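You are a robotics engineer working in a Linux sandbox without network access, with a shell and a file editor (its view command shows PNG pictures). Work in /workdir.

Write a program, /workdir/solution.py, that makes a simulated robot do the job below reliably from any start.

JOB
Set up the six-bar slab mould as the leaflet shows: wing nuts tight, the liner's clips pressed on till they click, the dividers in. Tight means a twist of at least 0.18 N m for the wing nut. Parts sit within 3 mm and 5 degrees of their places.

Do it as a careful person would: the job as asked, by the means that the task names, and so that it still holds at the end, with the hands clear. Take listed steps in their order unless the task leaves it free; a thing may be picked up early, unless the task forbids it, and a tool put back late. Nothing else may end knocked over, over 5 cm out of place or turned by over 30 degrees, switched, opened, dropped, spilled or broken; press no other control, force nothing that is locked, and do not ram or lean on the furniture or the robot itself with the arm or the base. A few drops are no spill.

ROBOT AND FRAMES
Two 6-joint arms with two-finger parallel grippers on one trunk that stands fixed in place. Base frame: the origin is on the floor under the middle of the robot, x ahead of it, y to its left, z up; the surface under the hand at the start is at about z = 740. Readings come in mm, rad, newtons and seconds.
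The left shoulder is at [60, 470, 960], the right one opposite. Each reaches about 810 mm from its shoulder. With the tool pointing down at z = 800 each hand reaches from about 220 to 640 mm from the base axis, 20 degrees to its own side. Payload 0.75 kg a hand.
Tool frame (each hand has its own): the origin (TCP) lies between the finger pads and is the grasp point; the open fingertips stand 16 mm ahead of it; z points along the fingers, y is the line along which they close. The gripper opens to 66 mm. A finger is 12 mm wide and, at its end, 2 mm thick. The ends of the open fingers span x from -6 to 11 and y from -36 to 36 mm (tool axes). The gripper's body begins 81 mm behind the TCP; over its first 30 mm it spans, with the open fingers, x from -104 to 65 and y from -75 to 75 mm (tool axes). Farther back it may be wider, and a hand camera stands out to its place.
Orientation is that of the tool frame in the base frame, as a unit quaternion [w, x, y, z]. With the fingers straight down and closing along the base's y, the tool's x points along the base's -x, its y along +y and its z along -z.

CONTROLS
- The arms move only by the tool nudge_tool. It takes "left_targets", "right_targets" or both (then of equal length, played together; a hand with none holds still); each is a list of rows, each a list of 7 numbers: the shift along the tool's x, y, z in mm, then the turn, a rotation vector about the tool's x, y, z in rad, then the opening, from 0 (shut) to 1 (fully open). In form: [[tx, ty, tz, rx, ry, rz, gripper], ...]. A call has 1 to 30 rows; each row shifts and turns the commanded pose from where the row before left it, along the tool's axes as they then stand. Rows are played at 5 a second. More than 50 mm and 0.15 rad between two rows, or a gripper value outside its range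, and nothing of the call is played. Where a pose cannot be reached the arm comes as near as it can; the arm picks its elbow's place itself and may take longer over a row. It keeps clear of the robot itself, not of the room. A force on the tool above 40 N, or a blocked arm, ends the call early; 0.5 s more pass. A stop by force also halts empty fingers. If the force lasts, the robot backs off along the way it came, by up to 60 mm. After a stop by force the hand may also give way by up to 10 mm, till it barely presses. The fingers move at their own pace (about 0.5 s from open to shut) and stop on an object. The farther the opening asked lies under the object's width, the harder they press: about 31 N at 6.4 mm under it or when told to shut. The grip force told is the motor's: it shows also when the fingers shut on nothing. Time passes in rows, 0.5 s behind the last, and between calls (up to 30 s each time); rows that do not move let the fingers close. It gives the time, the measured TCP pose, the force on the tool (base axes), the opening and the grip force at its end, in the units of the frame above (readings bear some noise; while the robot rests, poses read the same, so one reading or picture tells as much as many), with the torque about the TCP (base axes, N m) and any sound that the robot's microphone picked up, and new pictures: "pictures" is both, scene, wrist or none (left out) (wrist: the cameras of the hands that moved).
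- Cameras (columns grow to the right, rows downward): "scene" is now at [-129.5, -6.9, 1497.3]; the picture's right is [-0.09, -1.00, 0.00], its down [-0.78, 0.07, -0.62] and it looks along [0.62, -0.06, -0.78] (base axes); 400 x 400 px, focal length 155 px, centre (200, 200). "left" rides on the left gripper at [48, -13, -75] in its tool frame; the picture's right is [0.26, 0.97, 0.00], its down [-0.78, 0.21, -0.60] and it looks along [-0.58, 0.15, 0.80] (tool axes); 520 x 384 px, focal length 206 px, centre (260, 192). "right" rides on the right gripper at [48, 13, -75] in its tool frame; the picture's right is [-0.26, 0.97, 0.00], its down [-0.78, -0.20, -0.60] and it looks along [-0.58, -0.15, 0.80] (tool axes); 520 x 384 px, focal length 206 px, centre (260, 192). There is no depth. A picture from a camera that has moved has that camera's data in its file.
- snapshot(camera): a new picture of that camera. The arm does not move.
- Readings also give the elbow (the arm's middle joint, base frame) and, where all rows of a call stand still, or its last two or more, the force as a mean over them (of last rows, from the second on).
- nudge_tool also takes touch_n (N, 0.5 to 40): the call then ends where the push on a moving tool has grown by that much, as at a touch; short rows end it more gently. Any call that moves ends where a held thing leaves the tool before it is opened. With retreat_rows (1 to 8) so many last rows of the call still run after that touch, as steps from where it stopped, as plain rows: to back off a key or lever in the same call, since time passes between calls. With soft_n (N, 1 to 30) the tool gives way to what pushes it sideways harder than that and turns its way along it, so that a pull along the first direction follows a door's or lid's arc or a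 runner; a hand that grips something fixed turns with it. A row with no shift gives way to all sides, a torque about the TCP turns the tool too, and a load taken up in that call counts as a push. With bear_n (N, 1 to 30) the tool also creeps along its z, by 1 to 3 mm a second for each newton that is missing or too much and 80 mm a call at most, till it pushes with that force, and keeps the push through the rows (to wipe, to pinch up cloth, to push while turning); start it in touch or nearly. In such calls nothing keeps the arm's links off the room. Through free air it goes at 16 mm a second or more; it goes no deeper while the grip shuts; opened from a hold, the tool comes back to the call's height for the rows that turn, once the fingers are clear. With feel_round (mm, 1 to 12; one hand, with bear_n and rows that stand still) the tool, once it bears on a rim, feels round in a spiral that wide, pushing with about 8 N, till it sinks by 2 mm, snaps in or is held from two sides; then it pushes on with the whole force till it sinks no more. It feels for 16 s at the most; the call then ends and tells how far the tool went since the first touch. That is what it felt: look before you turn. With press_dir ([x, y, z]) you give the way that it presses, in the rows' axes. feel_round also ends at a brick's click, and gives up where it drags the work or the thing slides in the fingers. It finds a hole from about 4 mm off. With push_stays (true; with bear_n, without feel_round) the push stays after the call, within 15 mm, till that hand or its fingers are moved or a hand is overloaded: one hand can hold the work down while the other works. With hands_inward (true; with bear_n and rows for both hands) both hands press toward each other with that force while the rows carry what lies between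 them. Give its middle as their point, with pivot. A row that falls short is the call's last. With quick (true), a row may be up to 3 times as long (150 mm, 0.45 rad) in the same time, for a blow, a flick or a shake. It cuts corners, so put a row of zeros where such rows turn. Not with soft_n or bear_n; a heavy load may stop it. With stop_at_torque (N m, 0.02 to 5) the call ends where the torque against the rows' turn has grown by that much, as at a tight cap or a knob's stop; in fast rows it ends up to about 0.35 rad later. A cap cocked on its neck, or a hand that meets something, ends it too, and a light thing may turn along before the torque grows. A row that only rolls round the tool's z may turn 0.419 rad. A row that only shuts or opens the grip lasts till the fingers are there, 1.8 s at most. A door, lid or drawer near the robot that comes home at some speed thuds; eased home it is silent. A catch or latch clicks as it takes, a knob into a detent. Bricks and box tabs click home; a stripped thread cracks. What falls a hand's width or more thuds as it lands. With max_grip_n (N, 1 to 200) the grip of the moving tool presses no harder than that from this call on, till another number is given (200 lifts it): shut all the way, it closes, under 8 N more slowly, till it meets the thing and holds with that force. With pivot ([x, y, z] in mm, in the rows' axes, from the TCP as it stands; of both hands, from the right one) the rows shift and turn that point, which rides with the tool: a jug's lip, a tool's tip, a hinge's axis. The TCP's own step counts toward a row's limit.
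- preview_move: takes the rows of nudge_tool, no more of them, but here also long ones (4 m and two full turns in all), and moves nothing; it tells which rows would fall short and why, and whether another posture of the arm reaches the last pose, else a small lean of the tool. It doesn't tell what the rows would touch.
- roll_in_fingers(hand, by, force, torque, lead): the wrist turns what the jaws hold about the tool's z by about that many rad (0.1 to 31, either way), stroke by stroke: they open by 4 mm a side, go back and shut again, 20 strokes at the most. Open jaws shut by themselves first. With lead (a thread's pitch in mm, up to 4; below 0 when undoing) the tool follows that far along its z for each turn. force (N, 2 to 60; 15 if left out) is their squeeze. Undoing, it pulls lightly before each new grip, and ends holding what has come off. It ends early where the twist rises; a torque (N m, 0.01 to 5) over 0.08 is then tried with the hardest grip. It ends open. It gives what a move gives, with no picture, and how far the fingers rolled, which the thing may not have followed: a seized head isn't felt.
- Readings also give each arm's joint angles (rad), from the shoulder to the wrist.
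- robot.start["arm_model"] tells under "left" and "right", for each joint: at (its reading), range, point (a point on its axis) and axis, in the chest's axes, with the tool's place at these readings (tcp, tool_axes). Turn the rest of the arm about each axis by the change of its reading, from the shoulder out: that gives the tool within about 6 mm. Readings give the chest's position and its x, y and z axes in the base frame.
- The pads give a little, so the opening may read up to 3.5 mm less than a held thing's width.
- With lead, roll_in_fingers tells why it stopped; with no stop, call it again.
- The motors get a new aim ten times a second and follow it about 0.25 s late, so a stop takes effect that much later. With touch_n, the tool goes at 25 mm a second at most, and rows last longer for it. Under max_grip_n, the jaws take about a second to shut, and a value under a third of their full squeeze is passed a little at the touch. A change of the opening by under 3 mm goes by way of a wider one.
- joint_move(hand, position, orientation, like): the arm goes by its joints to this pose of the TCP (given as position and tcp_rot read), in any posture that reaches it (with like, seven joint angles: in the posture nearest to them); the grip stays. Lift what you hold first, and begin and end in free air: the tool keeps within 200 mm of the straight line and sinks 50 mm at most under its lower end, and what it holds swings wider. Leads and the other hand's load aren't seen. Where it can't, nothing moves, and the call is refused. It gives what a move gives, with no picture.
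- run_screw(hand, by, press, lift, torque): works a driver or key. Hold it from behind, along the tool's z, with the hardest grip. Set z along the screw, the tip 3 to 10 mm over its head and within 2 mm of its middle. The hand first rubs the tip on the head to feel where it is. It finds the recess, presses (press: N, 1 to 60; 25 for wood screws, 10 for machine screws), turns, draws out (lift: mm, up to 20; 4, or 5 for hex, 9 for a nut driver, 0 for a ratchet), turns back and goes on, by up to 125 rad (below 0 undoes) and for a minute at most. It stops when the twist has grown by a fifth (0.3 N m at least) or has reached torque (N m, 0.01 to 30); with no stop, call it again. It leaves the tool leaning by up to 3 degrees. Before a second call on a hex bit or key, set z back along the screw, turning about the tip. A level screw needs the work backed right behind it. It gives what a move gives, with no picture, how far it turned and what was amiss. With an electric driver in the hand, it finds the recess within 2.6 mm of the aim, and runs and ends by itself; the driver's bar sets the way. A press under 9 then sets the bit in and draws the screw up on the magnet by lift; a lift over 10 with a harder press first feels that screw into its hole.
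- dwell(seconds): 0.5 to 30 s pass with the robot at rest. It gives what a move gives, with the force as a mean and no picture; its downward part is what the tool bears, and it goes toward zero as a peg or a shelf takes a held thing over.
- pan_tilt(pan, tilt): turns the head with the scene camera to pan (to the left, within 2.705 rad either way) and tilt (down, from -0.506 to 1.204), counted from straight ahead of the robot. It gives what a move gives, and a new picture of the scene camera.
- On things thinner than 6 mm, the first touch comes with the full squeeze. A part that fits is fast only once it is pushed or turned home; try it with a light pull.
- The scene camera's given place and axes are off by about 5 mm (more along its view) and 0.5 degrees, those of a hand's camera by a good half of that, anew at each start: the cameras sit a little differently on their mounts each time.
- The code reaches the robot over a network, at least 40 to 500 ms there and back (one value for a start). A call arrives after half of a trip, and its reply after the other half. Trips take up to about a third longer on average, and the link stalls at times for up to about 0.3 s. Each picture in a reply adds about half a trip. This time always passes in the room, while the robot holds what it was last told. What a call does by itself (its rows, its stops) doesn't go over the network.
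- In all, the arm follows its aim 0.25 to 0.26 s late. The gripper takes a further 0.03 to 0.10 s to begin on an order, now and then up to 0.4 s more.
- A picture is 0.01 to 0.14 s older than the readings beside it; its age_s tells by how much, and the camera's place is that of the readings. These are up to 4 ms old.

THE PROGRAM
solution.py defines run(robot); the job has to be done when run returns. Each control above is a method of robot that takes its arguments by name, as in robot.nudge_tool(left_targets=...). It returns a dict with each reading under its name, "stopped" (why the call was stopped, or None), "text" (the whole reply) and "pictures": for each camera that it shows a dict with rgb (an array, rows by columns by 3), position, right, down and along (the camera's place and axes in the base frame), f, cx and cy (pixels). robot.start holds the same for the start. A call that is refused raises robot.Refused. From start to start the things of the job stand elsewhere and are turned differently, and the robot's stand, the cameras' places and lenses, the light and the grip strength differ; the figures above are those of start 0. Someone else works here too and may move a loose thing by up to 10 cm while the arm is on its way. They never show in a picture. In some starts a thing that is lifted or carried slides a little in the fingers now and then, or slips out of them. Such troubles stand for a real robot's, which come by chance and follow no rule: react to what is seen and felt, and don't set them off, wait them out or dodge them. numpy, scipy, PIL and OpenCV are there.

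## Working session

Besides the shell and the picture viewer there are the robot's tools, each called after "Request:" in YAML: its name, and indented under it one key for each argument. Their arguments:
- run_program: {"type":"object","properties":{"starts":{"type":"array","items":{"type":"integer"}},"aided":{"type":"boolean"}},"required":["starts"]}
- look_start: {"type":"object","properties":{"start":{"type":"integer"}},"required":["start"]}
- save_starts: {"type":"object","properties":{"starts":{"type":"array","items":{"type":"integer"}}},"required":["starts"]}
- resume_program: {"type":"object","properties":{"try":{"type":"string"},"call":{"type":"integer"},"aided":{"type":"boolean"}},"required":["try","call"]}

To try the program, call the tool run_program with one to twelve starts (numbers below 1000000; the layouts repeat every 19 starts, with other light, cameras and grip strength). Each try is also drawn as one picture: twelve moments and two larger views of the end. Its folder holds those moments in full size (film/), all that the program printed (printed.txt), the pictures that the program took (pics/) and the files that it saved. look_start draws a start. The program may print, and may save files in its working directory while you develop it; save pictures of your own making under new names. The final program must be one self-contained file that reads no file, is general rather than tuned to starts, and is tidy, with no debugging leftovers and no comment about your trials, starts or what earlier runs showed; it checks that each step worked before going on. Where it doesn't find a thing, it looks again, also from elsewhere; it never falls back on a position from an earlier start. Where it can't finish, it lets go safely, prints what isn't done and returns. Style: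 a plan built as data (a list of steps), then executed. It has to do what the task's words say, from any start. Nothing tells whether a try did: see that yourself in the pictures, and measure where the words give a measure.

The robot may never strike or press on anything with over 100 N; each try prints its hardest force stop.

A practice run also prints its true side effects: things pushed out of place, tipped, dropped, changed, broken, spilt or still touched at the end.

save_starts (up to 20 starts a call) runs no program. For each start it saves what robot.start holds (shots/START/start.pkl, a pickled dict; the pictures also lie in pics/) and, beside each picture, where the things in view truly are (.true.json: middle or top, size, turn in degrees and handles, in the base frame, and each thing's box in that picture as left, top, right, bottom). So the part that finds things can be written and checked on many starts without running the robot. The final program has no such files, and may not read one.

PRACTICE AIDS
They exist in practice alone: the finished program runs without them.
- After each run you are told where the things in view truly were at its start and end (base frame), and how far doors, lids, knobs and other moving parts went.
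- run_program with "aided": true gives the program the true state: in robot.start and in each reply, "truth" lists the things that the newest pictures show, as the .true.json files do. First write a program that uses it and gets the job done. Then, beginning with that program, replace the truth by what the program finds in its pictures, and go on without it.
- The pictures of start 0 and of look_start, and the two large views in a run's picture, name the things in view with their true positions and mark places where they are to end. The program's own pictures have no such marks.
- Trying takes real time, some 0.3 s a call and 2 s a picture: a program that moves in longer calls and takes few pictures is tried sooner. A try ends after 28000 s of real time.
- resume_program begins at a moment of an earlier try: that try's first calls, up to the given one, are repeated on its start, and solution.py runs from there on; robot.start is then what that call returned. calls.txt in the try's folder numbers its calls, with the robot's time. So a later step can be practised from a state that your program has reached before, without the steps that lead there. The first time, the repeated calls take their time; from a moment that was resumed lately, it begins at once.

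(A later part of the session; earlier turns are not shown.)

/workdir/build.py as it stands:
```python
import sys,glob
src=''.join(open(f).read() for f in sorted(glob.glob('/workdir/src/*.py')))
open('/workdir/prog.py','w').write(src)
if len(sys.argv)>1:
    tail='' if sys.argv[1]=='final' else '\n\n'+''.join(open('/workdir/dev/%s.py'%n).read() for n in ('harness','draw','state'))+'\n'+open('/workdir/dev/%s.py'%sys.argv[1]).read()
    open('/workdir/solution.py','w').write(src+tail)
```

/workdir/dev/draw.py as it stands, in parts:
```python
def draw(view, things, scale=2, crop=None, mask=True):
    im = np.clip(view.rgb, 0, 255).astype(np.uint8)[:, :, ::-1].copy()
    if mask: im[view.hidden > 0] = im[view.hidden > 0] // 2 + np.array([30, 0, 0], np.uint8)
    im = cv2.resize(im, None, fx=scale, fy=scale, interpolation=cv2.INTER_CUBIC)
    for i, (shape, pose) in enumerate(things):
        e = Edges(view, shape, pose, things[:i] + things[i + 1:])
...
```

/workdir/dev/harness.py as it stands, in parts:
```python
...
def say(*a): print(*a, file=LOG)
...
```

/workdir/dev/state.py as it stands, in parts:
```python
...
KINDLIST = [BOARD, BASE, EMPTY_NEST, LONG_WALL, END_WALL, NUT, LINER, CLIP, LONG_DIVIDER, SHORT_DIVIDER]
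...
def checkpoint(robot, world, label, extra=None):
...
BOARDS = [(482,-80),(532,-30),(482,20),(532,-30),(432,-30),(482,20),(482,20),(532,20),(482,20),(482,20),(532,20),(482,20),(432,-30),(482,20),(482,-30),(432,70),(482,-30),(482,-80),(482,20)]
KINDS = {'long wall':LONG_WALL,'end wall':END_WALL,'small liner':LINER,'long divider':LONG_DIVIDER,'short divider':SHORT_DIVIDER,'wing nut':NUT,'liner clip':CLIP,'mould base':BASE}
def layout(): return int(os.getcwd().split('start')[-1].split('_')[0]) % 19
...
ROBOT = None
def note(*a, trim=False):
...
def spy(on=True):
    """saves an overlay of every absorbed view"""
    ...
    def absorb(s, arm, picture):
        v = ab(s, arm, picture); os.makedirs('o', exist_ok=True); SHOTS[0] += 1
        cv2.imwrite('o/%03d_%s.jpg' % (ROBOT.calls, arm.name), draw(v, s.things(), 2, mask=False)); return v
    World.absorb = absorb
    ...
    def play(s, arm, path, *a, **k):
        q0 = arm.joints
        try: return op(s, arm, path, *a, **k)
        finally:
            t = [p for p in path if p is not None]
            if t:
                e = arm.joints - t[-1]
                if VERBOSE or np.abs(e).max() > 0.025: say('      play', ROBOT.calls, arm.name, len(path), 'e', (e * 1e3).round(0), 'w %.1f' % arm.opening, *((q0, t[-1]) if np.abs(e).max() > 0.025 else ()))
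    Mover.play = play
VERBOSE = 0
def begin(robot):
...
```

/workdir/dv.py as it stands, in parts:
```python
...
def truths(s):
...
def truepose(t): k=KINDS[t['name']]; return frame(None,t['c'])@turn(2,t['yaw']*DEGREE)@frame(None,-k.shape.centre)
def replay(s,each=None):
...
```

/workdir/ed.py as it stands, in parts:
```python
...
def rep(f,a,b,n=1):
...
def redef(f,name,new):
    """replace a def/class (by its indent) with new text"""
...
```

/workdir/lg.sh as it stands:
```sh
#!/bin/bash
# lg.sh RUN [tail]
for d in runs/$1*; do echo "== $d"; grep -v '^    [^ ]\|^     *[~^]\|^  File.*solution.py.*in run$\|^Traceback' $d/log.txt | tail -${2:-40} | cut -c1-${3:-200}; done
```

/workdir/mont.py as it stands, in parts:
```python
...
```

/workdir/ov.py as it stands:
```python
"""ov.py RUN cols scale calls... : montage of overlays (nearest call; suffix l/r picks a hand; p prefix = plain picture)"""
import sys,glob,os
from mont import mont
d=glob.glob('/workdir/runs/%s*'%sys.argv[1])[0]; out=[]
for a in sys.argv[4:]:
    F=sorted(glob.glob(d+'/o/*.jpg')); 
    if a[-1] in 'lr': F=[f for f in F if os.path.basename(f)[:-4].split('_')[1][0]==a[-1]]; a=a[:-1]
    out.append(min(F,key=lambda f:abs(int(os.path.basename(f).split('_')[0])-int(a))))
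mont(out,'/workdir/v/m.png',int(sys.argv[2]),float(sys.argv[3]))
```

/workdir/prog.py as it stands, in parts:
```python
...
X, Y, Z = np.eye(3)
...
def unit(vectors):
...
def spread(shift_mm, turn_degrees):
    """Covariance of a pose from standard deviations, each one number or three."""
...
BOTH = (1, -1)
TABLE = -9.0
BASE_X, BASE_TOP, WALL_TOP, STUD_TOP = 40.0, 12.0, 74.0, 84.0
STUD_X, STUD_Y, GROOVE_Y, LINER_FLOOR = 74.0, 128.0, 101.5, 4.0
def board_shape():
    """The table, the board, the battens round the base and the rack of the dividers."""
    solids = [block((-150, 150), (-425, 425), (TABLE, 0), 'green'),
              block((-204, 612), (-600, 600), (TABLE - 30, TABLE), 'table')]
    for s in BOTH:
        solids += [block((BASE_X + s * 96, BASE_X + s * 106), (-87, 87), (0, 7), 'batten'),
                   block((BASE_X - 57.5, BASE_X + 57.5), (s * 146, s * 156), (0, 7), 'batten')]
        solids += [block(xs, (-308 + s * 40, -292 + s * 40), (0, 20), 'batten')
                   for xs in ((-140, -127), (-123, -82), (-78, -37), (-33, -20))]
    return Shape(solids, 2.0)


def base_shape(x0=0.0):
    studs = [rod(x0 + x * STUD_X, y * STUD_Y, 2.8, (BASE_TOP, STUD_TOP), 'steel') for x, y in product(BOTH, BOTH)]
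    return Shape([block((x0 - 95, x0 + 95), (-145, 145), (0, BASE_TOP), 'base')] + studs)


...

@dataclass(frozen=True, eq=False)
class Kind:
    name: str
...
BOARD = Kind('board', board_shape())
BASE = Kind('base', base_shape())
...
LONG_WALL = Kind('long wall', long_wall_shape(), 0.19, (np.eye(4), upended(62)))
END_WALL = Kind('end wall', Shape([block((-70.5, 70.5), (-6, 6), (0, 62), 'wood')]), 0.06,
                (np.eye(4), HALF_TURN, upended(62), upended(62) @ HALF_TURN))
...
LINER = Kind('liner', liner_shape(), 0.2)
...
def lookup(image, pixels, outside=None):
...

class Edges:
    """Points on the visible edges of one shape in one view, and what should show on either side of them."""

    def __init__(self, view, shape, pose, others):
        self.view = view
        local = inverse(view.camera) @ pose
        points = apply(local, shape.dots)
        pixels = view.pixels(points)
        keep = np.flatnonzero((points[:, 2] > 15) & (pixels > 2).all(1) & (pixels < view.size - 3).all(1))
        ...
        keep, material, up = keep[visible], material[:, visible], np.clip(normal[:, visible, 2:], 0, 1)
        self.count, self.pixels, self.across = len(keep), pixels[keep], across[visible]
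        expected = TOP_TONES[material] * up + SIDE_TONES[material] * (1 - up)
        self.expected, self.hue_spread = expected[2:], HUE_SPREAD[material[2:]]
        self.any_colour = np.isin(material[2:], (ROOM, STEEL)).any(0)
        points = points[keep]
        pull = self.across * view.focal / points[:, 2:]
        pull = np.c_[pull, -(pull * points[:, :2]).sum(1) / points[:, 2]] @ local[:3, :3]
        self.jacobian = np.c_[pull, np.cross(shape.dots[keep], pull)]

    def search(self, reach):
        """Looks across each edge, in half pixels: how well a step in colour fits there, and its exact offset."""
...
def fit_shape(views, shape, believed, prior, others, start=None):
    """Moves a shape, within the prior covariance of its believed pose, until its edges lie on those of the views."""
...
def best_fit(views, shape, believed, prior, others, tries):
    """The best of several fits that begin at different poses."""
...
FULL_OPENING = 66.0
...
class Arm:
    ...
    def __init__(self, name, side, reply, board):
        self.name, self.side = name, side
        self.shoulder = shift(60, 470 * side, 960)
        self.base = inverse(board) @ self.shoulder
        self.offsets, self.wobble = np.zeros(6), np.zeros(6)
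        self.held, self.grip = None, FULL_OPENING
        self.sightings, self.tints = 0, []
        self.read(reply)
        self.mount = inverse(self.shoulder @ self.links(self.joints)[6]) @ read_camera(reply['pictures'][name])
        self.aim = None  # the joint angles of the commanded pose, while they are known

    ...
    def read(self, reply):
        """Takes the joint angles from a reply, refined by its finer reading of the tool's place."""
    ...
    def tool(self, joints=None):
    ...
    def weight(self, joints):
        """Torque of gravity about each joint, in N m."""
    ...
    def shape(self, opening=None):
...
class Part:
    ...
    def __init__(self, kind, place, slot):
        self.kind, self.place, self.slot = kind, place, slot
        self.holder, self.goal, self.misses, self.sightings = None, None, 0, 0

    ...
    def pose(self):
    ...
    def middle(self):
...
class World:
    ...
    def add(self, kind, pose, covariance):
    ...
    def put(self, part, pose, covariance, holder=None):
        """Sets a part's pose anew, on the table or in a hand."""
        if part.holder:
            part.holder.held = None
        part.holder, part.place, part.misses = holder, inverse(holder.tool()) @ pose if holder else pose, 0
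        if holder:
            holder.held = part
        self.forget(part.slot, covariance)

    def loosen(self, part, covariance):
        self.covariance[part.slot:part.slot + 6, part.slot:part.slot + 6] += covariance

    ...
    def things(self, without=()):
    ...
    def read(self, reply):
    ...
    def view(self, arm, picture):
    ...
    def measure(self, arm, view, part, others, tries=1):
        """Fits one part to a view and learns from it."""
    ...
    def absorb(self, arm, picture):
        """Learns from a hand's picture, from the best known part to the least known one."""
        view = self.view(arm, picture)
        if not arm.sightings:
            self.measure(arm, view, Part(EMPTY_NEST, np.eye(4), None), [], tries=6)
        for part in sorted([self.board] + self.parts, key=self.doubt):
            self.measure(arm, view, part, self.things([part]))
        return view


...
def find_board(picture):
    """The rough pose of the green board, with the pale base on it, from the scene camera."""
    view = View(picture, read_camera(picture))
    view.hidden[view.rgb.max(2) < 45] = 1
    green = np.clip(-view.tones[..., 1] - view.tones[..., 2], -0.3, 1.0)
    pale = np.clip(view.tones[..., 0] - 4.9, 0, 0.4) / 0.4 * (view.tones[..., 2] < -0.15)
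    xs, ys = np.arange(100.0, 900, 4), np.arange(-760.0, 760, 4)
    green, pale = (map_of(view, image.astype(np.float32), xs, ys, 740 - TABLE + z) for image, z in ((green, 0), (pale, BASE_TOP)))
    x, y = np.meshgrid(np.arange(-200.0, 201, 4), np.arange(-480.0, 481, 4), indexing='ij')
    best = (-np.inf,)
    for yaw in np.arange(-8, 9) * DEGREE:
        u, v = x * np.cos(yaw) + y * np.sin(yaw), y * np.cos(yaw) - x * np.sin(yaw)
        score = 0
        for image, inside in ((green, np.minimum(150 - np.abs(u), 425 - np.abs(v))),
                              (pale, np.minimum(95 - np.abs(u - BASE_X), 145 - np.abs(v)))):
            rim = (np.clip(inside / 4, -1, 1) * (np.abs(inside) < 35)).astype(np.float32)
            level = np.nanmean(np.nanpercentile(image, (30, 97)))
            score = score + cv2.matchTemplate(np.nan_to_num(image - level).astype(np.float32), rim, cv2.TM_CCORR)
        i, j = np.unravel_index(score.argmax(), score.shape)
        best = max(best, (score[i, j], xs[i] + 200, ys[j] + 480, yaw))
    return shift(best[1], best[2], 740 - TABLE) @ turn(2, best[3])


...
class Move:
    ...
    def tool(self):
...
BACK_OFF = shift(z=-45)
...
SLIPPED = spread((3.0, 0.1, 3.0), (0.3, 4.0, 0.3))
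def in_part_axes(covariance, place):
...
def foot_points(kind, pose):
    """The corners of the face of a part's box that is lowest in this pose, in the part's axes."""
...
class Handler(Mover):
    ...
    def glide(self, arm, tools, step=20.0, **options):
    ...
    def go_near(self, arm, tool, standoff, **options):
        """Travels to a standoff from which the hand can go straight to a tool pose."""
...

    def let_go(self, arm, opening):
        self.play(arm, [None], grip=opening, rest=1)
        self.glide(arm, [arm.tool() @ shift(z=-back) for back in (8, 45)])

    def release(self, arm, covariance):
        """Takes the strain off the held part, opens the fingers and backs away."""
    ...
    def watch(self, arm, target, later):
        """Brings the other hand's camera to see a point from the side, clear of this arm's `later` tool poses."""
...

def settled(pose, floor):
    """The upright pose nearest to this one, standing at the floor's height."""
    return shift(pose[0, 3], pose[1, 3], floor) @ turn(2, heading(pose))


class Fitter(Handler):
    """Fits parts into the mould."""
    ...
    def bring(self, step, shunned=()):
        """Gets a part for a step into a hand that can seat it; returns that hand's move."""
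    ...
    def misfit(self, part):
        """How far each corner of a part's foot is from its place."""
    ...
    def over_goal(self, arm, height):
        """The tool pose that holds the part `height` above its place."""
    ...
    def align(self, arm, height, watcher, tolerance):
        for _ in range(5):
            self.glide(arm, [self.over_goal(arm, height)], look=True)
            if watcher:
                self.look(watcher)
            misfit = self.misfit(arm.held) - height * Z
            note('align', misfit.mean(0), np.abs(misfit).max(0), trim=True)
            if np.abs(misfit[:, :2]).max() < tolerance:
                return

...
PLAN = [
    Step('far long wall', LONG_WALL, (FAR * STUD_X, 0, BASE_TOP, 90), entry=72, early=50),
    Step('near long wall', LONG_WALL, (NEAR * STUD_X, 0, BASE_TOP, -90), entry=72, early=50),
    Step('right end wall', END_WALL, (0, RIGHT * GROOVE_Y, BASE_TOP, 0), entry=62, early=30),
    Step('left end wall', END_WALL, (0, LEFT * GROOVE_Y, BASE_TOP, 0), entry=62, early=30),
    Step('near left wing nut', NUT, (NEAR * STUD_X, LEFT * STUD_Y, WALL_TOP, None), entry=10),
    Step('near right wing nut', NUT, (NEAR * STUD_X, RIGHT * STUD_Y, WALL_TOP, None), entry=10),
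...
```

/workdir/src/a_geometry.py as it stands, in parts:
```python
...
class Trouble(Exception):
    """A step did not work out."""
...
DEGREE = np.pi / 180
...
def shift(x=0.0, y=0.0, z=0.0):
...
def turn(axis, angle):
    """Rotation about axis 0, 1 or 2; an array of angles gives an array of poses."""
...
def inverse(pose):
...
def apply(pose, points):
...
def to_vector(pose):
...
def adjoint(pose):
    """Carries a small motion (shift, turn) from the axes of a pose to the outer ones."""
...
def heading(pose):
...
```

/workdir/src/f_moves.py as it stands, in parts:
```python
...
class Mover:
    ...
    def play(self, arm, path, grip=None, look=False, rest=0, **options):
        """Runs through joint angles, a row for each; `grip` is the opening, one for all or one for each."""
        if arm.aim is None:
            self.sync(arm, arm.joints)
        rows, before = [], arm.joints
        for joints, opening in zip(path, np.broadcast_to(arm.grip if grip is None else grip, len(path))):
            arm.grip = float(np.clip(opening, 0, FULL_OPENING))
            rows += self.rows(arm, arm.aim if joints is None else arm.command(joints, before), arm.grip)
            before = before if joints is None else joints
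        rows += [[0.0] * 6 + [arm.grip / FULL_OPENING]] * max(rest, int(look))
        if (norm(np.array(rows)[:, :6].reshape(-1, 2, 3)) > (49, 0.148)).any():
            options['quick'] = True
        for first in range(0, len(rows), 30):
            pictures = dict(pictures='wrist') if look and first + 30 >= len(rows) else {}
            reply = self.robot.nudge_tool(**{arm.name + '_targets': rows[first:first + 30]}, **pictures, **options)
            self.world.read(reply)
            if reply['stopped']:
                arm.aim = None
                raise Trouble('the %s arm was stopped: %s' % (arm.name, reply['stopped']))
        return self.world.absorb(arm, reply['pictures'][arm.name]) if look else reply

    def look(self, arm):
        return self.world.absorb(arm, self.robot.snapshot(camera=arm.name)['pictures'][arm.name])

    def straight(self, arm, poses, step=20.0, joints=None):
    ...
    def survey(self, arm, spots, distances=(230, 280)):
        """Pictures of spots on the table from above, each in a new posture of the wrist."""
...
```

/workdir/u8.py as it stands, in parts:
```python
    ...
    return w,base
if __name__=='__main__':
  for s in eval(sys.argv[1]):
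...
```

```bash
cd /workdir && ./lg.sh 021 90
```

```text
== runs/021_start15
CHECKPOINT surveyed call 25 t 69
STEP far long wall
  [27 76s] take miss [ 1.2 0.5 -27.7] [-0.2 0.1 -0.3]
  [28 78s] in [-1.5 -0.2 0.8] [0.2 0. 0.1]
  [29 79s] width 17.4
CHECKPOINT holding far long wall call 30 t 81
  [34 91s] align [-1. 1.5 -2.6] [1.9 1.6 3.4]
  [36 93s] align [-0.8 0.5 -1.6] [1.3 0.5 2.3]
  [38 95s] align [-1.2 1.2 -2.6] [1.4 1.3 3.3]
  [40 97s] align [-1.5 0.3 -2.4] [1.8 0.4 2.7]
  [42 99s] align [-0.7 0.2 -2.1] [0.8 0.2 2.2]
  [45 101s] probe [[-1.3 0.8 5.4] [-1.3 0.7 5.3] [ 0.3 1. -3.6] [ 0.3 0.9 -3.6]]
  [47 103s] align [-1. 0.6 -2.3] [1.7 0.7 3.5]
  [49 104s] align [-1.3 -0.4 -1. ] [1.4 0.4 1.4]
  [51 106s] align [-1.3 -0.8 0.2] [1.9 0.8 0.2]
  [53 108s] align [-0. -1.1 0.7] [0.4 1.2 0.9]
  [55 110s] align [-2.7 0.9 -3.1] [3.1 0.9 3.9]
  [58 112s] probe [[-0.2 -0.6 4. ] [-0.2 -0.6 4. ] [-0.6 -0.6 5.5] [-0.6 -0.6 5.6]]
  [60 114s] align [-1.4 0.7 -2.3] [1.8 0.7 2.5]
  [62 116s] align [-0.3 -0.2 1. ] [0.9 0.3 1.1]
  [65 118s] probe [[-0.2 -1. 4.5] [-0.2 -1. 4.5] [-0.8 -1. 5.6] [-0.8 -1. 5.7]]
  [67 120s] align [-0.6 0.3 -3.4] [1.3 0.4 3.7]
  [69 122s] align [-1.6 -0.4 -3.1] [2.2 0.5 3.3]
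  [71 124s] align [-1.6 0.1 -1.8] [1.9 0.1 2.2]
  [73 126s] align [-0.8 -0.1 -0.2] [1.2 0.1 0.3]
  [75 127s] align [-0.1 -0.7 1.7] [0.5 0.7 2.1]
  [78 130s] probe [[-1.1 0.9 5.3] [-1.1 0.9 5.3] [ 0.2 1.1 -3.2] [ 0.2 1. -3.2]]
  [80 132s] align [-0.8 1. -2.6] [1.3 1. 3.4]
  [82 134s] align [-0.7 0.3 0.3] [0.8 0.3 0.7]
  [85 136s] probe [[-1.4 0.5 5.1] [-1.4 0.4 5.2] [ 0.3 0.6 -1.3] [ 0.3 0.5 -1.3]]
  [87 138s] align [-1.3 1.5 -4.6] [2.2 1.6 5.9]
  [89 140s] align [ 0.7 -0.2 0.3] [1.5 0.2 0.4]
  [91 142s] align [-0.1 -0.5 -0.3] [0.3 0.5 0.6]
  [94 144s] probe [[-0.9 -0.6 4.7] [-0.9 -0.6 4.8] [ 0.1 -0.6 4.8] [ 0.1 -0.6 4.8]]
  [96 146s] align [-0.3 0.5 -1.7] [0.4 0.5 2.5]
  [99 149s] probe [[-0.1 1.4 4. ] [-0.1 1.4 4. ] [ 0.4 1.5 -4.3] [ 0.4 1.5 -4.2]]
  [101 151s] align [-1. 1.6 -4.3] [1.2 1.6 5.1]
  [103 152s] align [-2. -0.1 -2.7] [2.3 0.2 3.4]
  [105 154s] align [-2.5 -0. -2.4] [2.9 0.1 3.2]
  [107 156s] align [-2. 0. -1.8] [2.4 0. 2.5]
  [109 158s] align [-1.9 0.2 -1.6] [2.3 0.2 2.3]
  [112 160s] probe [[-0.3 -0.7 3.9] [-0.3 -0.7 3.9] [-1. -0.7 5.4] [-1. -0.7 5.5]]
  File "solution.py", line 1403, in insert
<run_path>.Trouble: the far long wall does not go in

== runs/021_start5
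CHECKPOINT surveyed call 25 t 79
STEP far long wall
  [27 86s] take miss [ 0.6 0.9 -28.3] [-0.1 0. 0.4]
  [28 88s] in [-0.8 -1. 0.3] [ 0.1 0.1 -0.2]
  [29 90s] width 17.3
  [33 103s] take miss [ 1.2 1.9 -28.2] [-0. 0.1 0.1]
  [34 105s] take miss [ -0.8 0.7 -27.6] [-0.1 -0.1 0.3]
  [35 107s] in [-0.1 0.5 -1.4] [ 0.3 -0.2 -0.3]
  [36 109s] width 61.5
CHECKPOINT holding far long wall call 38 t 112
  [42 125s] align [ 0.1 1.4 -2.7] [1.6 1.5 3.2]
  [43 127s] align [-0.7 0.1 -3.8] [0.7 0.1 4.8]
  [45 129s] probe [[ 0.4 -1.1 -1.9] [ 0.4 -1.1 -1.9] [ 0.8 -1.1 -2.4] [ 0.8 -1.1 -2.4]]
  [46 131s] down [[-0.2 -0.2 47.4] [-0.2 -0.2 47.4] [-0.4 -0.2 46.3] [-0.4 -0.2 46.3]]
  [50 136s] end [[ 1.1 -0.2 0.3] [ 1.1 -0.2 0.4] [ 1. -0.2 0.5] [ 1. -0.2 0.5]] 0
CHECKPOINT done far long wall call 49 t 136
STEP near long wall
  [52 142s] take miss [ 0.4 2.4 -29.3] [-0.1 0.3 0. ]
  [53 144s] in [-0.5 -1.2 -0.8] [ 0.2 -0.3 0. ]
  [54 146s] width 17.3
CHECKPOINT holding near long wall call 55 t 148
  [64 168s] align [-1.8 0.5 -2.1] [2. 0.5 2.5]
  [66 170s] align [ 0.6 0.9 -2.5] [0.7 0.9 2.9]
  [69 173s] probe [[-0.1 -1.1 -0.8] [-0.1 -1. -0.8] [-0.6 -1.1 -0.6] [-0.6 -1. -0.6]]
  [70 178s] down [[-0.5 -1.1 0.9] [-0.5 -1.1 0.9] [-0.5 -1.1 0.9] [-0.5 -1.1 0.9]]
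  [75 182s] end [[ 0.4 -0.3 1.2] [ 0.4 -0.3 1.2] [ 0.6 -0.3 0.1] [ 0.6 -0.3 0.1]] 0
CHECKPOINT done near long wall call 73 t 182
STEP right end wall
  [77 189s] take miss [ -1.5 1.2 -27.9] [-0.5 -0.3 0.4]
  [78 191s] in [ 0.4 -1.1 0.5] [ 0.3 0.3 -0.2]
  [79 193s] width 11.6
  [90 222s] take miss [ 1.9 1.1 -25.7] [-0.2 0.1 0. ]
  [91 224s] in [-1. -0.6 -0.2] [-0.1 -0.1 0. ]
  [92 226s] width 11.6
CHECKPOINT holding right end wall call 93 t 227
  [95 236s] align [-0.5 -1.2 0.9] [0.5 1.3 1.1]
  [96 238s] align [-0.8 -1.3 -0.4] [0.8 1.4 0.5]
  [97 240s] align [ 1.8 0.3 -0.1] [1.8 0.4 0.5]
  [98 242s] align [0.4 1.1 3.6] [0.4 1.2 3.8]
  [99 244s] align [ 1. -1.3 -0.7] [1. 1.3 0.8]
  [101 246s] probe [[-0.2 -1.1 -0.4] [-0.3 -1.1 -0.5] [-0.2 -0.4 -0.3] [-0.3 -0.4 -0.3]]
  [102 249s] down [[-0.1 -0.3 2.3] [-0.1 -0.3 2.2] [-0.1 -0.1 2.1] [-0.1 -0.1 2.1]]
  [106 253s] end [[1.2 0.1 1.6] [1.2 0.1 1.8] [1.2 0.2 1.9] [1.2 0.2 2.1]] 0
CHECKPOINT done right end wall call 105 t 253
STEP left end wall
  [108 259s] take miss [ 0.7 0.2 -28.6] [-0. -0. 0.2]
  [109 261s] in [-1.3 -2.3 -0.5] [ 0.1 -0.1 -0.2]
  [110 263s] width 11.6
CHECKPOINT holding left end wall call 111 t 265
   !! 112 nudge_tool stopped in row 1 (left hand): the held thing left the tool; the commanded pose is now the measured one
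      play 112 left 10 e [-407. -207.  561.   78. -420. -376.] w 0.0 [ 0.33  0.51  1.59 -0.18  0.79  0.39] [ 0.74  0.72  1.03 -0.26  1.21  0.77]
  File "solution.py", line 1389, in insert
  File "solution.py", line 1239, in go_near
  File "solution.py", line 937, in travel
  File "solution.py", line 917, in follow
  File "solution.py", line 1537, in play
  File "solution.py", line 871, in play
<run_path>.Trouble: the left arm was stopped: stopped in row 1 (left hand): the held thing left the tool; the commanded pose is now the measured one
```

```bash
cd /workdir && python3 ov.py 021_start15 2 0.9 58r 65r 57l 96r
```

```text
(no output)
```

View /workdir/v/m.png

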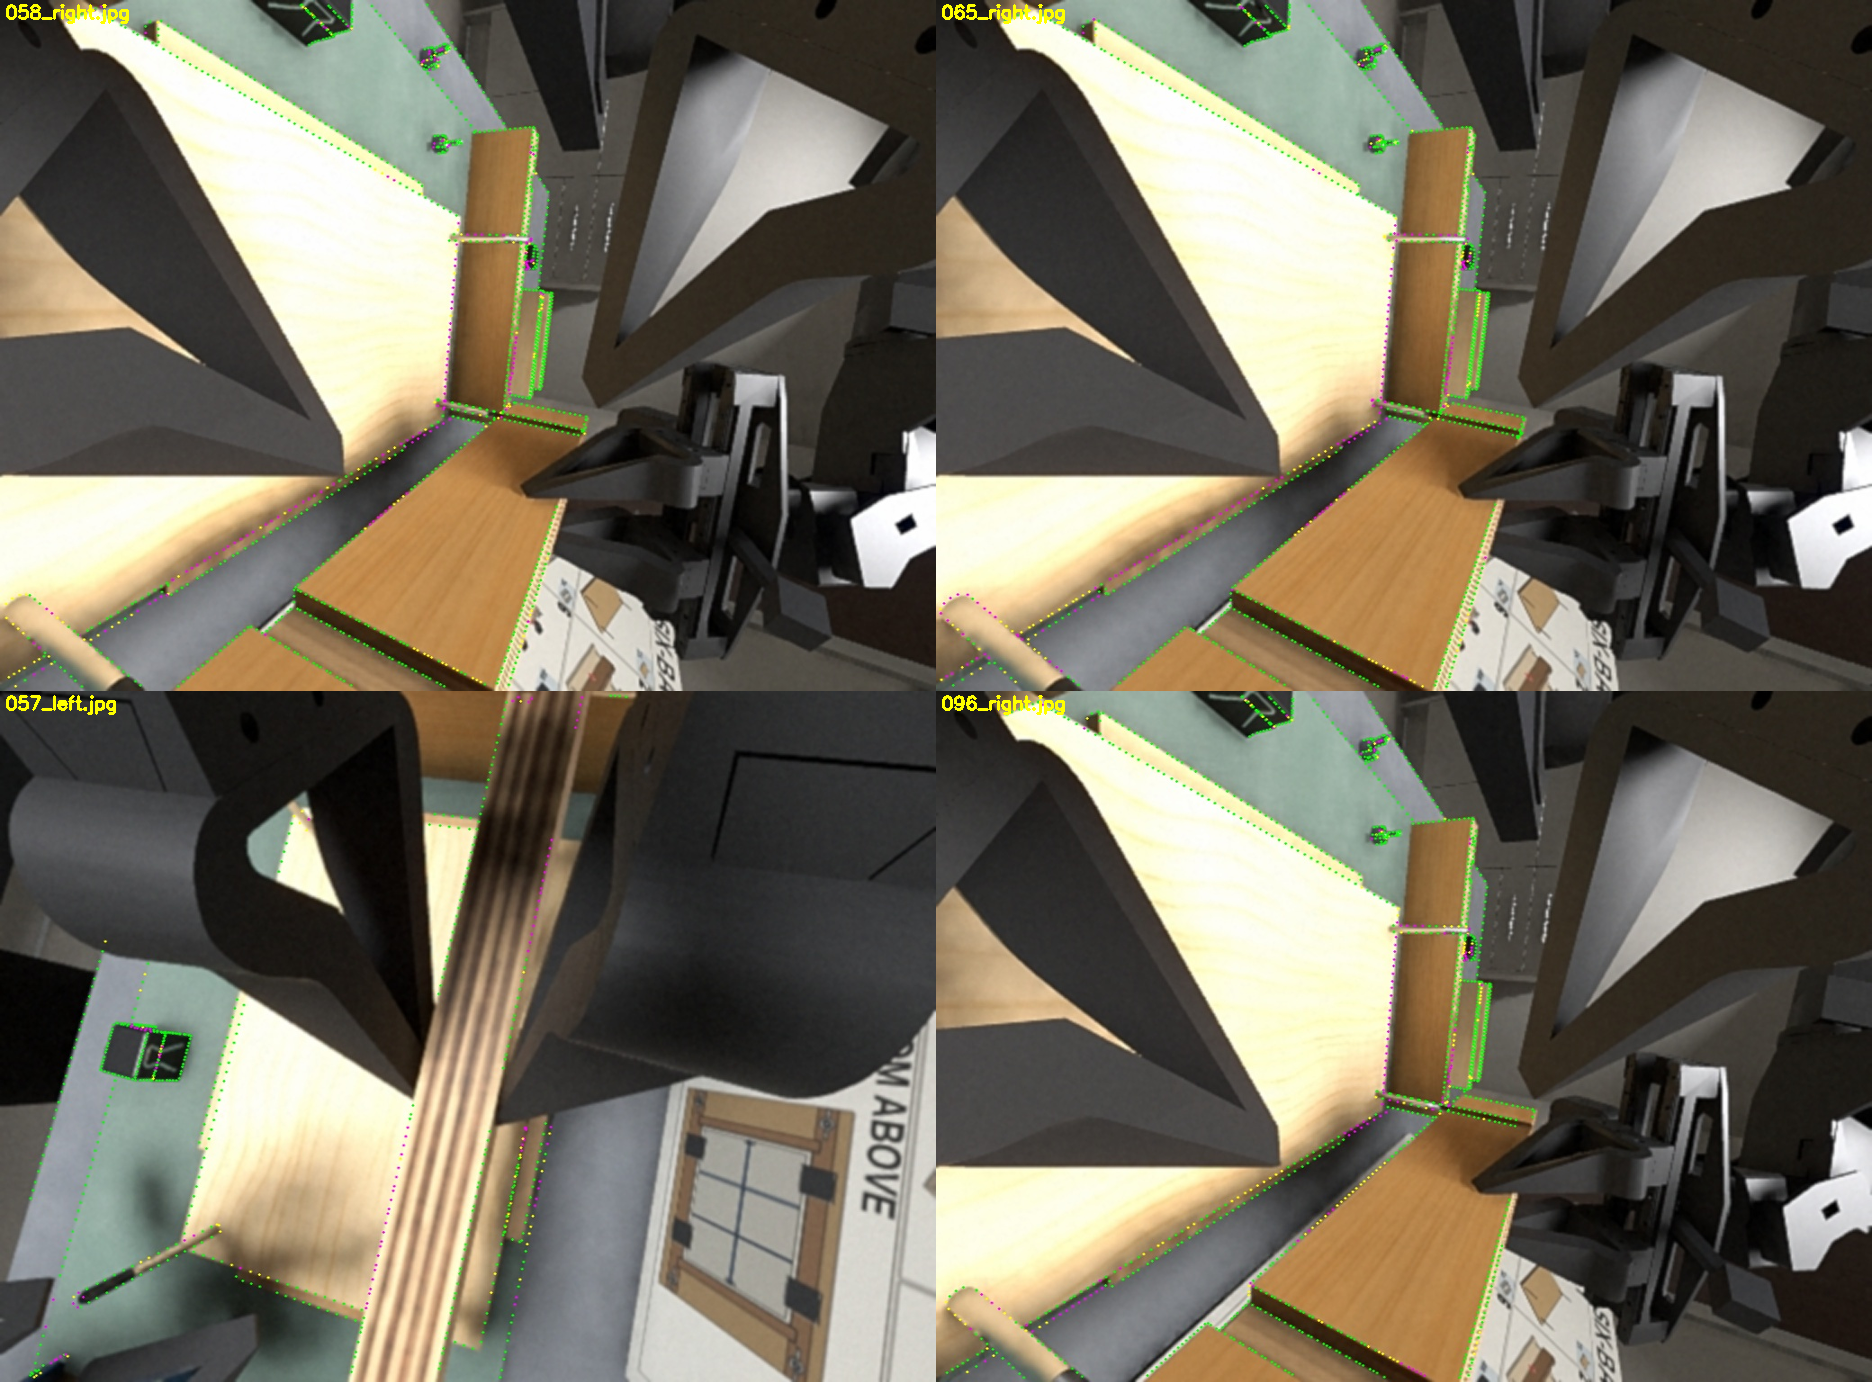

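```bash
cd /workdir && cat > dimfit.py <<'E'
from dv import *
import inspect
src=open('prog.py').read(); a=src.index('class Edges'); b=src.index('@dataclass\nclass Fit')
exec(src[a:b].replace('class Edges','class Edges2').replace("self.jacobian = ","self.dots = shape.dots[keep]; self.depth = points[:, 2]; self.jacobian = "))
def accumulate(view,shape,pose,others,params,acc,prior=spread(1.5,0.5)):
    f=fit_shape([view],shape,pose,prior,others)
    if f is None or f.count<30 or f.share<0.45: return
    e=Edges2(view,shape,f.pose,others)
    if not e.count: return
    sc,off,hid=e.search(4); near=sc*np.exp(-.5*(off/1.5)**2); k=near.argmax(1); i=np.arange(len(k)); w=near[i,k]; r=off[i,k]; ok=w>0.25
    P=[(e.jacobian[:,:3]*fn(e.dots)).sum(1) for fn in params.values()]
    a,b=(lookup(view.light,(e.pixels+s*2.5*e.across)[None])[0].mean(1) for s in (1,-1))
    P.append((b-a)/(a+b)); P.append((b>0.85)*1.0-(a>0.85))
    J=np.c_[e.jacobian,np.array(P).T][ok]; r=r[ok]
    if len(r)>20: acc.append((J,r))
def solve(acc,names):
    n=len(names)+2; x=np.zeros(n); X=[np.zeros(6) for _ in acc]
    for it in range(8):
        H=np.eye(n)*1e-2; g=np.zeros(n); R=[]
        for j,(J,r) in enumerate(acc):
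            A,B=J[:,:6],J[:,6:]; res=r-A@X[j]-B@x; w=1/(1+(res/0.5)**2) if it else np.ones(len(r))
            Aw=A*w[:,None]; M=np.linalg.inv(A.T@Aw+np.diag([.05]*3+[300]*3)); X[j]=M@Aw.T@(r-B@x)
            S=Aw.T@B; H+=B.T@(B*w[:,None])-S.T@M@S; g+=B.T@(w*r)-S.T@M@(Aw.T@r); R.append(res)
        x=np.linalg.solve(H,g)
    sd=np.sqrt(np.diag(np.linalg.inv(H)))
    print(len(acc),'views, mad %.2f'%np.median(np.abs(np.concatenate(R))),' '.join('%s %+.2f(%.2f)'%t for t in zip(list(names)+['bias','sat'],x,sd)))
def sel(cond,vec): return lambda d: cond(d)[:,None]*vec(d)
sx=lambda d: np.sign(d)*X; sy=lambda d: np.sign(d)*Y; sz=lambda d: d*0+Z
if __name__=='__main__':
    stud=lambda d:(abs(abs(d[:,0])-STUD_X)<4)&(abs(abs(d[:,1])-STUD_Y)<4)
    def radial(d): v=(d-np.sign(d)*[STUD_X,STUD_Y,0])*[1,1,0]; return unit(v)
    params=dict(top=sel(lambda d:abs(d[:,2]-BASE_TOP)<.01,sz),studtop=sel(lambda d:d[:,2]>STUD_TOP-.01,sz),studx=sel(stud,sx),studr=sel(stud,radial),hx=sel(lambda d:abs(d[:,0])>94.9,sx),hy=sel(lambda d:abs(d[:,1])>144.9,sy))
    acc=[]
    for s in eval(sys.argv[1]):
        w,V=replay(s)
        for v in V: accumulate(v,BASE.shape,w.parts[0].pose,w.things([w.parts[0]]),params,acc)
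    solve(acc,params)
E
python3 dimfit.py "range(8)"; sed -i 's/BASE_X, BASE_TOP, WALL_TOP, STUD_TOP = 40.0, 12.0, 74.0, 84.0/BASE_X, BASE_TOP, WALL_TOP, STUD_TOP = 40.0, 14.0, 76.0, 84.0/' src/b_shapes.py; python3 build.py;  python3 dimfit.py "range(8)"
```

```text
135 views, mad 0.11 top +0.37(0.11) studtop -0.52(0.17) studx -0.04(0.06) studr -0.03(0.02) hx -0.31(0.06) hy -0.31(0.05) bias +0.25(0.03) sat +0.07(0.02)
134 views, mad 0.11 top -1.05(0.16) studtop -1.76(0.18) studx +0.10(0.06) studr +0.04(0.02) hx -0.19(0.07) hy -0.27(0.05) bias +0.31(0.03) sat +0.08(0.02)
```

```bash
cd /workdir && cat > dimfit2.py <<'E'
from dimfit import *
def rows(view,part,others,params,free=(0,1,5)):
    shape=part.kind.shape; f=fit_shape([view],shape,part.pose,spread(1.0,0.3),others)
    if f is None or f.count<20 or f.share<0.45: return
    e=Edges2(view,shape,f.pose,others)
    if not e.count: return
    sc,off,hid=e.search(4); near=sc*np.exp(-.5*(off/1.8)**2); k=near.argmax(1); i=np.arange(len(k)); w=near[i,k]; r=off[i,k]; ok=w>0.25
    r=r+e.jacobian@to_vector(inverse(part.pose)@f.pose)
    P=[(e.jacobian[:,:3]*fn(e.dots)).sum(1)*(kind is part.kind) for kind,fn in params.values()]
    a,b=(lookup(view.light,(e.pixels+s*2.5*e.across)[None])[0].mean(1) for s in (1,-1))
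    P.append((b-a)/(a+b)); P.append((b>0.85)*1.0-(a>0.85))
    return (e.jacobian@adjoint(inverse(part.pose)))[ok],e.jacobian[ok][:,list(free)]*(part.kind is not BOARD),np.array(P).T[ok],r[ok]
def solve2(acc,names):
    n=len(names)+2; x=np.zeros(n); X=[np.zeros(A.shape[1]) for A,B,r in acc]
    for it in range(8):
        H=np.eye(n)*1e-2; g=np.zeros(n); R=[]
        for j,(A,B,r) in enumerate(acc):
            res=r-A@X[j]-B@x; w=1/(1+(res/0.5)**2) if it else np.ones(len(r))
            Aw=A*w[:,None]; M=np.linalg.inv(A.T@Aw+1e-3*np.eye(A.shape[1])); X[j]=M@Aw.T@(r-B@x)
            S=Aw.T@B; H+=B.T@(B*w[:,None])-S.T@M@S; g+=B.T@(w*r)-S.T@M@(Aw.T@r); R.append(res)
        x=np.linalg.solve(H,g)
    sd=np.sqrt(np.diag(np.linalg.inv(H)))
    print(len(acc),'views, mad %.2f'%np.median(np.abs(np.concatenate(R))),' '.join('%s %+.2f(%.2f)'%t for t in zip(list(names)+['bias','sat'],x,sd)))
def pack(L):
    from scipy.linalg import block_diag
    return np.c_[np.vstack([l[0] for l in L]),block_diag(*[l[1] for l in L])],np.vstack([l[2] for l in L]),np.concatenate([l[3] for l in L])
z=lambda h: sel(lambda d:abs(d[:,2]-h)<.06,sz)
if __name__=='__main__':
    params=dict(top=(BASE,z(BASE_TOP)),bottom=(BASE,z(0)),studtop=(BASE,z(STUD_TOP)),batten=(BOARD,z(7)),table=(BOARD,z(TABLE)),rack=(BOARD,z(20)),wall=(LONG_WALL,z(62)),wall0=(LONG_WALL,z(0)),ew=(END_WALL,z(62)),ew0=(END_WALL,z(0)),liner=(LINER,z(62)),liner0=(LINER,z(0)),
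       hx=(BASE,sel(lambda d:abs(d[:,0])>94.9,sx)),hy=(BASE,sel(lambda d:abs(d[:,1])>144.9,sy)))
    acc=[]
    for s in eval(sys.argv[1]):
        w,V=replay(s)
        for t in truths(s):
            if t['name'] in ('long wall','end wall','small liner') and t['tilt']<2: w.add(KINDS[t['name']],truepose(t),spread(1,1))
        for v in V:
            L=[x for x in (rows(v,p,w.things([p]),params) for p in [w.board]+w.parts) if x is not None and len(x[3])>10]
            if len(L)>1: acc.append(pack(L))
    solve2(acc,params)
E
python3 dimfit2.py "range(8)"
```

```text
160 views, mad 0.16 top +1.35(0.07) bottom +3.11(0.15) studtop +0.36(0.08) batten +0.70(0.05) table +0.14(0.05) rack +1.06(0.06) wall +0.59(0.07) wall0 +0.81(0.11) ew +0.69(0.13) ew0 +1.98(0.21) liner -0.16(0.07) liner0 +1.41(0.15) hx -0.20(0.03) hy -0.22(0.03) bias +0.19(0.01) sat +0.00(0.01)
```

```bash
cd /workdir && cat > e1.py <<'E'
from ed import *
rep('b_',"TABLE = -9.0","TABLE = -9.4")
rep('b_',"(-425, 425), (TABLE, 0), 'green')","(-425, 425), (TABLE, -0.6), 'green')")
rep('b_',"(-145, 145), (0, BASE_TOP), 'base')","(-145, 145), (2, BASE_TOP), 'base')")
rep('g_',"740 - TABLE","749",2)
rep('f_',"""            self.world.read(reply)
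            if reply['stopped']:
                arm.aim = None
""","""            self.world.read(reply)
            if reply['stopped']:
                arm.aim = None
            if arm.held and (arm.opening < 0.5 * arm.hold or 'left the tool' in (reply['stopped'] or '')):
                part = arm.held
                self.world.lose(part)
                raise Trouble('the %s slipped out of the fingers' % part.kind.name)
            if reply['stopped']:
""")
rep('d_',"self.held, self.grip = None, FULL_OPENING","self.held, self.hold, self.grip = None, 0.0, FULL_OPENING")
rep('e_',"""            holder.held = part
""","""            holder.held, holder.hold = part, holder.opening
""")
rep('e_',"""    def loosen(self""","""    def lose(self, part):
        \"\"\"Marks a part as one that has to be looked for, near where it was last.\"\"\"
        self.put(part, settled(part.pose, 0.0), spread((8, 8, 3), (2, 2, 6)))
        part.lost, part.goal = True, None

    def loosen(self""")
rep('e_',"self.holder, self.goal, self.misses, self.sightings = None, None, 0, 0","self.holder, self.goal, self.lost, self.misses, self.sightings = None, None, False, 0, 0")
rep('e_',"""            self.measure(arm, view, part, self.things([part]))
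""","""            if not part.lost:
                self.measure(arm, view, part, self.things([part]))
""")
redef('i_','settled','')
add('a_','''

def settled(pose, floor):
    """The upright pose nearest to this one, standing at the floor's height."""
    return shift(pose[0, 3], pose[1, 3], floor) @ turn(2, heading(pose))
''')
rep('i_',"""    def let_go(self""","""    def recover(self):
        for arm in self.world.arms:
            if not arm.held:
                self.glide(arm, [shift(z=30) @ arm.tool()])
        for part in self.world.parts:
            if part.lost:
                arm = self.world.arms[int(part.middle[1] < 0)]
                views = self.survey(arm, [part.middle[:2]] * 2, (180, 220))
                fit = best_fit(views, part.kind.shape, part.pose, spread((8, 8, 3), (2, 2, 6)), self.world.things([part]), 8)
                note('refound', fit.share, fit.count, fit.pose[:3, 3])
                self.world.put(part, fit.pose, spread(1.5, 1.5))
                part.lost = False

    def let_go(self""")
redef('i_','insert','''
    def stir(self, arm, height, radius):
        """Rubs the held part round on what bears it, so that it drops into its seat."""
        part, phases = arm.held, np.arange(1, 23) * 0.85
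        swing = np.minimum(radius / part.kind.shape.radius, 2 * DEGREE)
        goal, tools = shift(z=height) @ self.base.pose @ part.goal, []
        for size, phase in zip(np.minimum(0.4 + phases / 12, 1), phases):
            tools.append(shift(*size * radius * np.array([np.cos(phase), np.sin(phase)])) @ goal
                         @ turn(2, size * swing * np.sin(0.62 * phase)) @ inverse(part.place))
        self.glide(arm, tools + [self.over_goal(arm, height)], rest=1)

    def depth(self, arm, watcher):
        """How high the highest corner of the held part's foot is over its place, by sight."""
        self.world.loosen(arm.held, in_part_axes(SLIPPED / 4, arm.held.place))
        for eye in filter(None, (arm, watcher)):
            self.look(eye)
        note('depth', self.misfit(arm.held)[[0, 3]])
        return self.misfit(arm.held)[:, 2].max()

    def insert(self, step, move):
        arm, part = move.arm, move.arm.held
        part.goal = inverse(self.base.pose) @ move.pose
        self.world.loosen(part, in_part_axes(SLIPPED, part.place))
        self.go_near(arm, self.over_goal(arm, move.early), self.over_goal(arm, step.entry + 20), look=True)
        target = apply(move.pose, foot_points(part.kind, move.pose)).mean(0) + step.entry * Z
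        watcher = self.watch(arm, target, [self.over_goal(arm, move.early), self.over_goal(arm, move.early) @ BACK_OFF])
        note('watcher', bool(watcher))
        for attempt in range(8):
            self.align(arm, step.entry + 4, watcher, 1.2)
            self.glide(arm, [self.over_goal(arm, step.entry - 6)], step=3, rest=1)
            if self.depth(arm, watcher) < step.entry - 3:
                break
            self.stir(arm, step.entry - 6, 2.0)
            if self.depth(arm, watcher) < step.entry - 3:
                break
        else:
            raise Trouble('the %s does not go in' % step.name)
        self.glide(arm, [self.over_goal(arm, move.early - 1)], step=8, rest=1)
        note('down', self.misfit(part)[[0, 3]])
        self.release(arm, spread((1, 1, 2), 1))
        part.place = self.base.pose @ part.goal
        for eye in filter(None, (arm, watcher)):
            self.look(eye)
        note('end', self.misfit(part)[[0, 3]], part.misses)
''')
rep('i_',"        for _ in range(5):\n            self.glide(arm, [self.over_goal","        for _ in range(3):\n            self.glide(arm, [self.over_goal")
rep('j_',"entry=72","entry=STUD_TOP - BASE_TOP",2)
rep('j_',"entry=10","entry=STUD_TOP - WALL_TOP",2)
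rep('dev/state.py',"""                e = arm.joints - t[-1]
""","""                e = arm.joints - t[-1]
                pickle.dump((arm.name, ROBOT.calls, q0, np.array(t), arm.aim, arm.joints, arm.weight(t[-1]), arm.held and arm.held.kind.name, sys._getframe(2).f_code.co_name), open('plays.pkl', 'ab'))
""")
rep('dev/state.py',"""        cv2.imwrite('o/""","""        pickle.dump((ROBOT.calls, arm.name, v.camera, v.focal, np.median(arm.tints, 0), np.packbits(v.hidden > 0), [(KINDLIST.index(p.kind), p.pose, p.holder and p.holder.name, p.goal is not None) for p in [s.board] + s.parts], arm.tool(), arm.opening), open('views.pkl', 'ab'))
        cv2.imwrite('o/""")
E
python3 e1.py; cat > dev/x1.py <<'E'
UPTO = 4; VERBOSE = 0
def run(robot):
    robot, world, first = begin(robot); spy()
    f = Fitter(robot, world, world.parts[0])
    try:
        for i in range(first, UPTO):
            step = PLAN[i]; say('STEP', step.name)
            for attempt in range(3):
                try:
                    move = f.bring(step); checkpoint(robot, world, 'holding ' + step.name, i)
                    f.insert(step, move); checkpoint(robot, world, 'done ' + step.name, i + 1); break
                except Trouble as t:
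                    say('TROUBLE', t)
                    if 'slipped' not in str(t): raise
                    f.recover()
    except Exception: say(traceback.format_exc()); print('failed')
E
rm -rf states; python3 build.py x1
```

```text
(no output)
```

Request:
run_program:
  starts: [15,5]
  aided: true

```text
start 15: the program ran to its end; ended at 202 s after 93 calls; force stops 0; side effects: none; picture: runs/022_start15/film.png
truly, at the start (base frame, mm): long wall middle [432.0, 265.0, 780.0], turned 0.0 degrees; end wall middle [502.0, 380.0, 780.0], turned 0.0 degrees; long wall middle [432.0, 320.0, 780.0], turned 0.0 degrees; end wall middle [502.0, 440.0, 780.0], turned 0.0 degrees; small liner middle [525.0, -317.0, 780.0], turned 147.0 degrees; long divider middle [397.0, -230.0, 780.0], turned -90.0 degrees; short divider middle [352.0, -230.0, 780.0], turned -90.0 degrees; short divider middle [307.0, -230.0, 780.0], turned -90.0 degrees; wing nut middle [575.0, 519.0, 749.0], turned 54.0 degrees; wing nut middle [449.0, 567.0, 749.0], turned -176.0 degrees; wing nut middle [326.0, 185.0, 758.0], turned 115.0 degrees; liner clip middle [380.0, 460.0, 763.0], turned -104.0 degrees; liner clip middle [554.0, -136.0, 763.0], turned 142.0 degrees; liner clip middle [317.0, 35.0, 763.0], turned 90.0 degrees; liner clip middle [496.0, -150.0, 763.0], turned -21.0 degrees; slab mould board middle [432.0, 70.0, 755.0], turned -90.0 degrees
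truly, at the end (base frame, mm): long wall middle [398.0, 69.0, 794.0], turned -90.0 degrees; end wall middle [473.0, 170.0, 794.0], turned 0.0 degrees; long wall middle [547.0, 69.0, 794.0], turned 90.0 degrees; end wall middle [472.0, -32.0, 794.0], turned 180.0 degrees; small liner middle [525.0, -317.0, 780.0], turned 147.0 degrees; long divider middle [397.0, -230.0, 780.0], turned -90.0 degrees; short divider middle [352.0, -230.0, 780.0], turned -90.0 degrees; short divider middle [307.0, -230.0, 780.0], turned -90.0 degrees; wing nut middle [267.0, 173.0, 749.0], turned 143.0 degrees; wing nut middle [326.0, 185.0, 758.0], turned 115.0 degrees; liner clip middle [380.0, 460.0, 763.0], turned -104.0 degrees; liner clip middle [554.0, -136.0, 763.0], turned 142.0 degrees; liner clip middle [317.0, 35.0, 763.0], turned 90.0 degrees; liner clip middle [496.0, -150.0, 763.0], turned -21.0 degrees; mould base middle [472.0, 70.0, 791.0], turned -90.0 degrees; slab mould board middle [432.0, 70.0, 755.0], turned -90.0 degrees

start 5: the program ran to its end; ended at 92 s after 29 calls; force stops 0; side effects: sm side0 is still touched; picture: runs/022_start5/film.png
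truly, at the start (base frame, mm): long wall middle [482.0, 215.0, 780.0], turned 0.0 degrees; end wall middle [552.0, 330.0, 780.0], turned 0.0 degrees; long wall middle [482.0, 270.0, 780.0], turned 0.0 degrees; end wall middle [552.0, 390.0, 780.0], turned 0.0 degrees; small liner middle [629.0, -352.0, 780.0], turned 17.0 degrees; long divider middle [447.0, -280.0, 780.0], turned -90.0 degrees; short divider middle [402.0, -280.0, 780.0], turned -90.0 degrees; short divider middle [357.0, -280.0, 780.0], turned -90.0 degrees; wing nut middle [478.0, 444.0, 758.0], turned 150.0 degrees; wing nut middle [602.0, 427.0, 758.0], turned -101.0 degrees; wing nut middle [544.0, 530.0, 749.0], turned -2.0 degrees; wing nut middle [356.0, 322.0, 758.0], turned -135.0 degrees; liner clip middle [306.0, 394.0, 754.0], turned 110.0 degrees; liner clip middle [388.0, 159.0, 763.0], turned -21.0 degrees; liner clip middle [417.0, 317.0, 763.0], turned 53.0 degrees; liner clip middle [307.0, -89.0, 754.0], turned 66.0 degrees
truly, at the end (base frame, mm): long wall middle [481.0, 216.0, 818.0], turned 0.0 degrees; end wall middle [552.0, 330.0, 780.0], turned 0.0 degrees; long wall middle [482.0, 270.0, 780.0], turned 0.0 degrees; end wall middle [552.0, 390.0, 780.0], turned 0.0 degrees; small liner middle [629.0, -352.0, 780.0], turned 17.0 degrees; long divider middle [447.0, -280.0, 780.0], turned -90.0 degrees; short divider middle [402.0, -280.0, 780.0], turned -90.0 degrees; short divider middle [357.0, -280.0, 780.0], turned -90.0 degrees; liner clip middle [306.0, 394.0, 754.0], turned 110.0 degrees; liner clip middle [388.0, 159.0, 763.0], turned -21.0 degrees; liner clip middle [417.0, 317.0, 763.0], turned 53.0 degrees; liner clip middle [307.0, -89.0, 754.0],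 turned 66.0 degrees; mould base middle [522.0, 20.0, 791.0], turned -90.0 degrees; slab mould board middle [482.0, 20.0, 755.0], turned -90.0 degrees; leaflet middle [774.0, -13.0, 873.0], turned -87.0 degrees
failed
```

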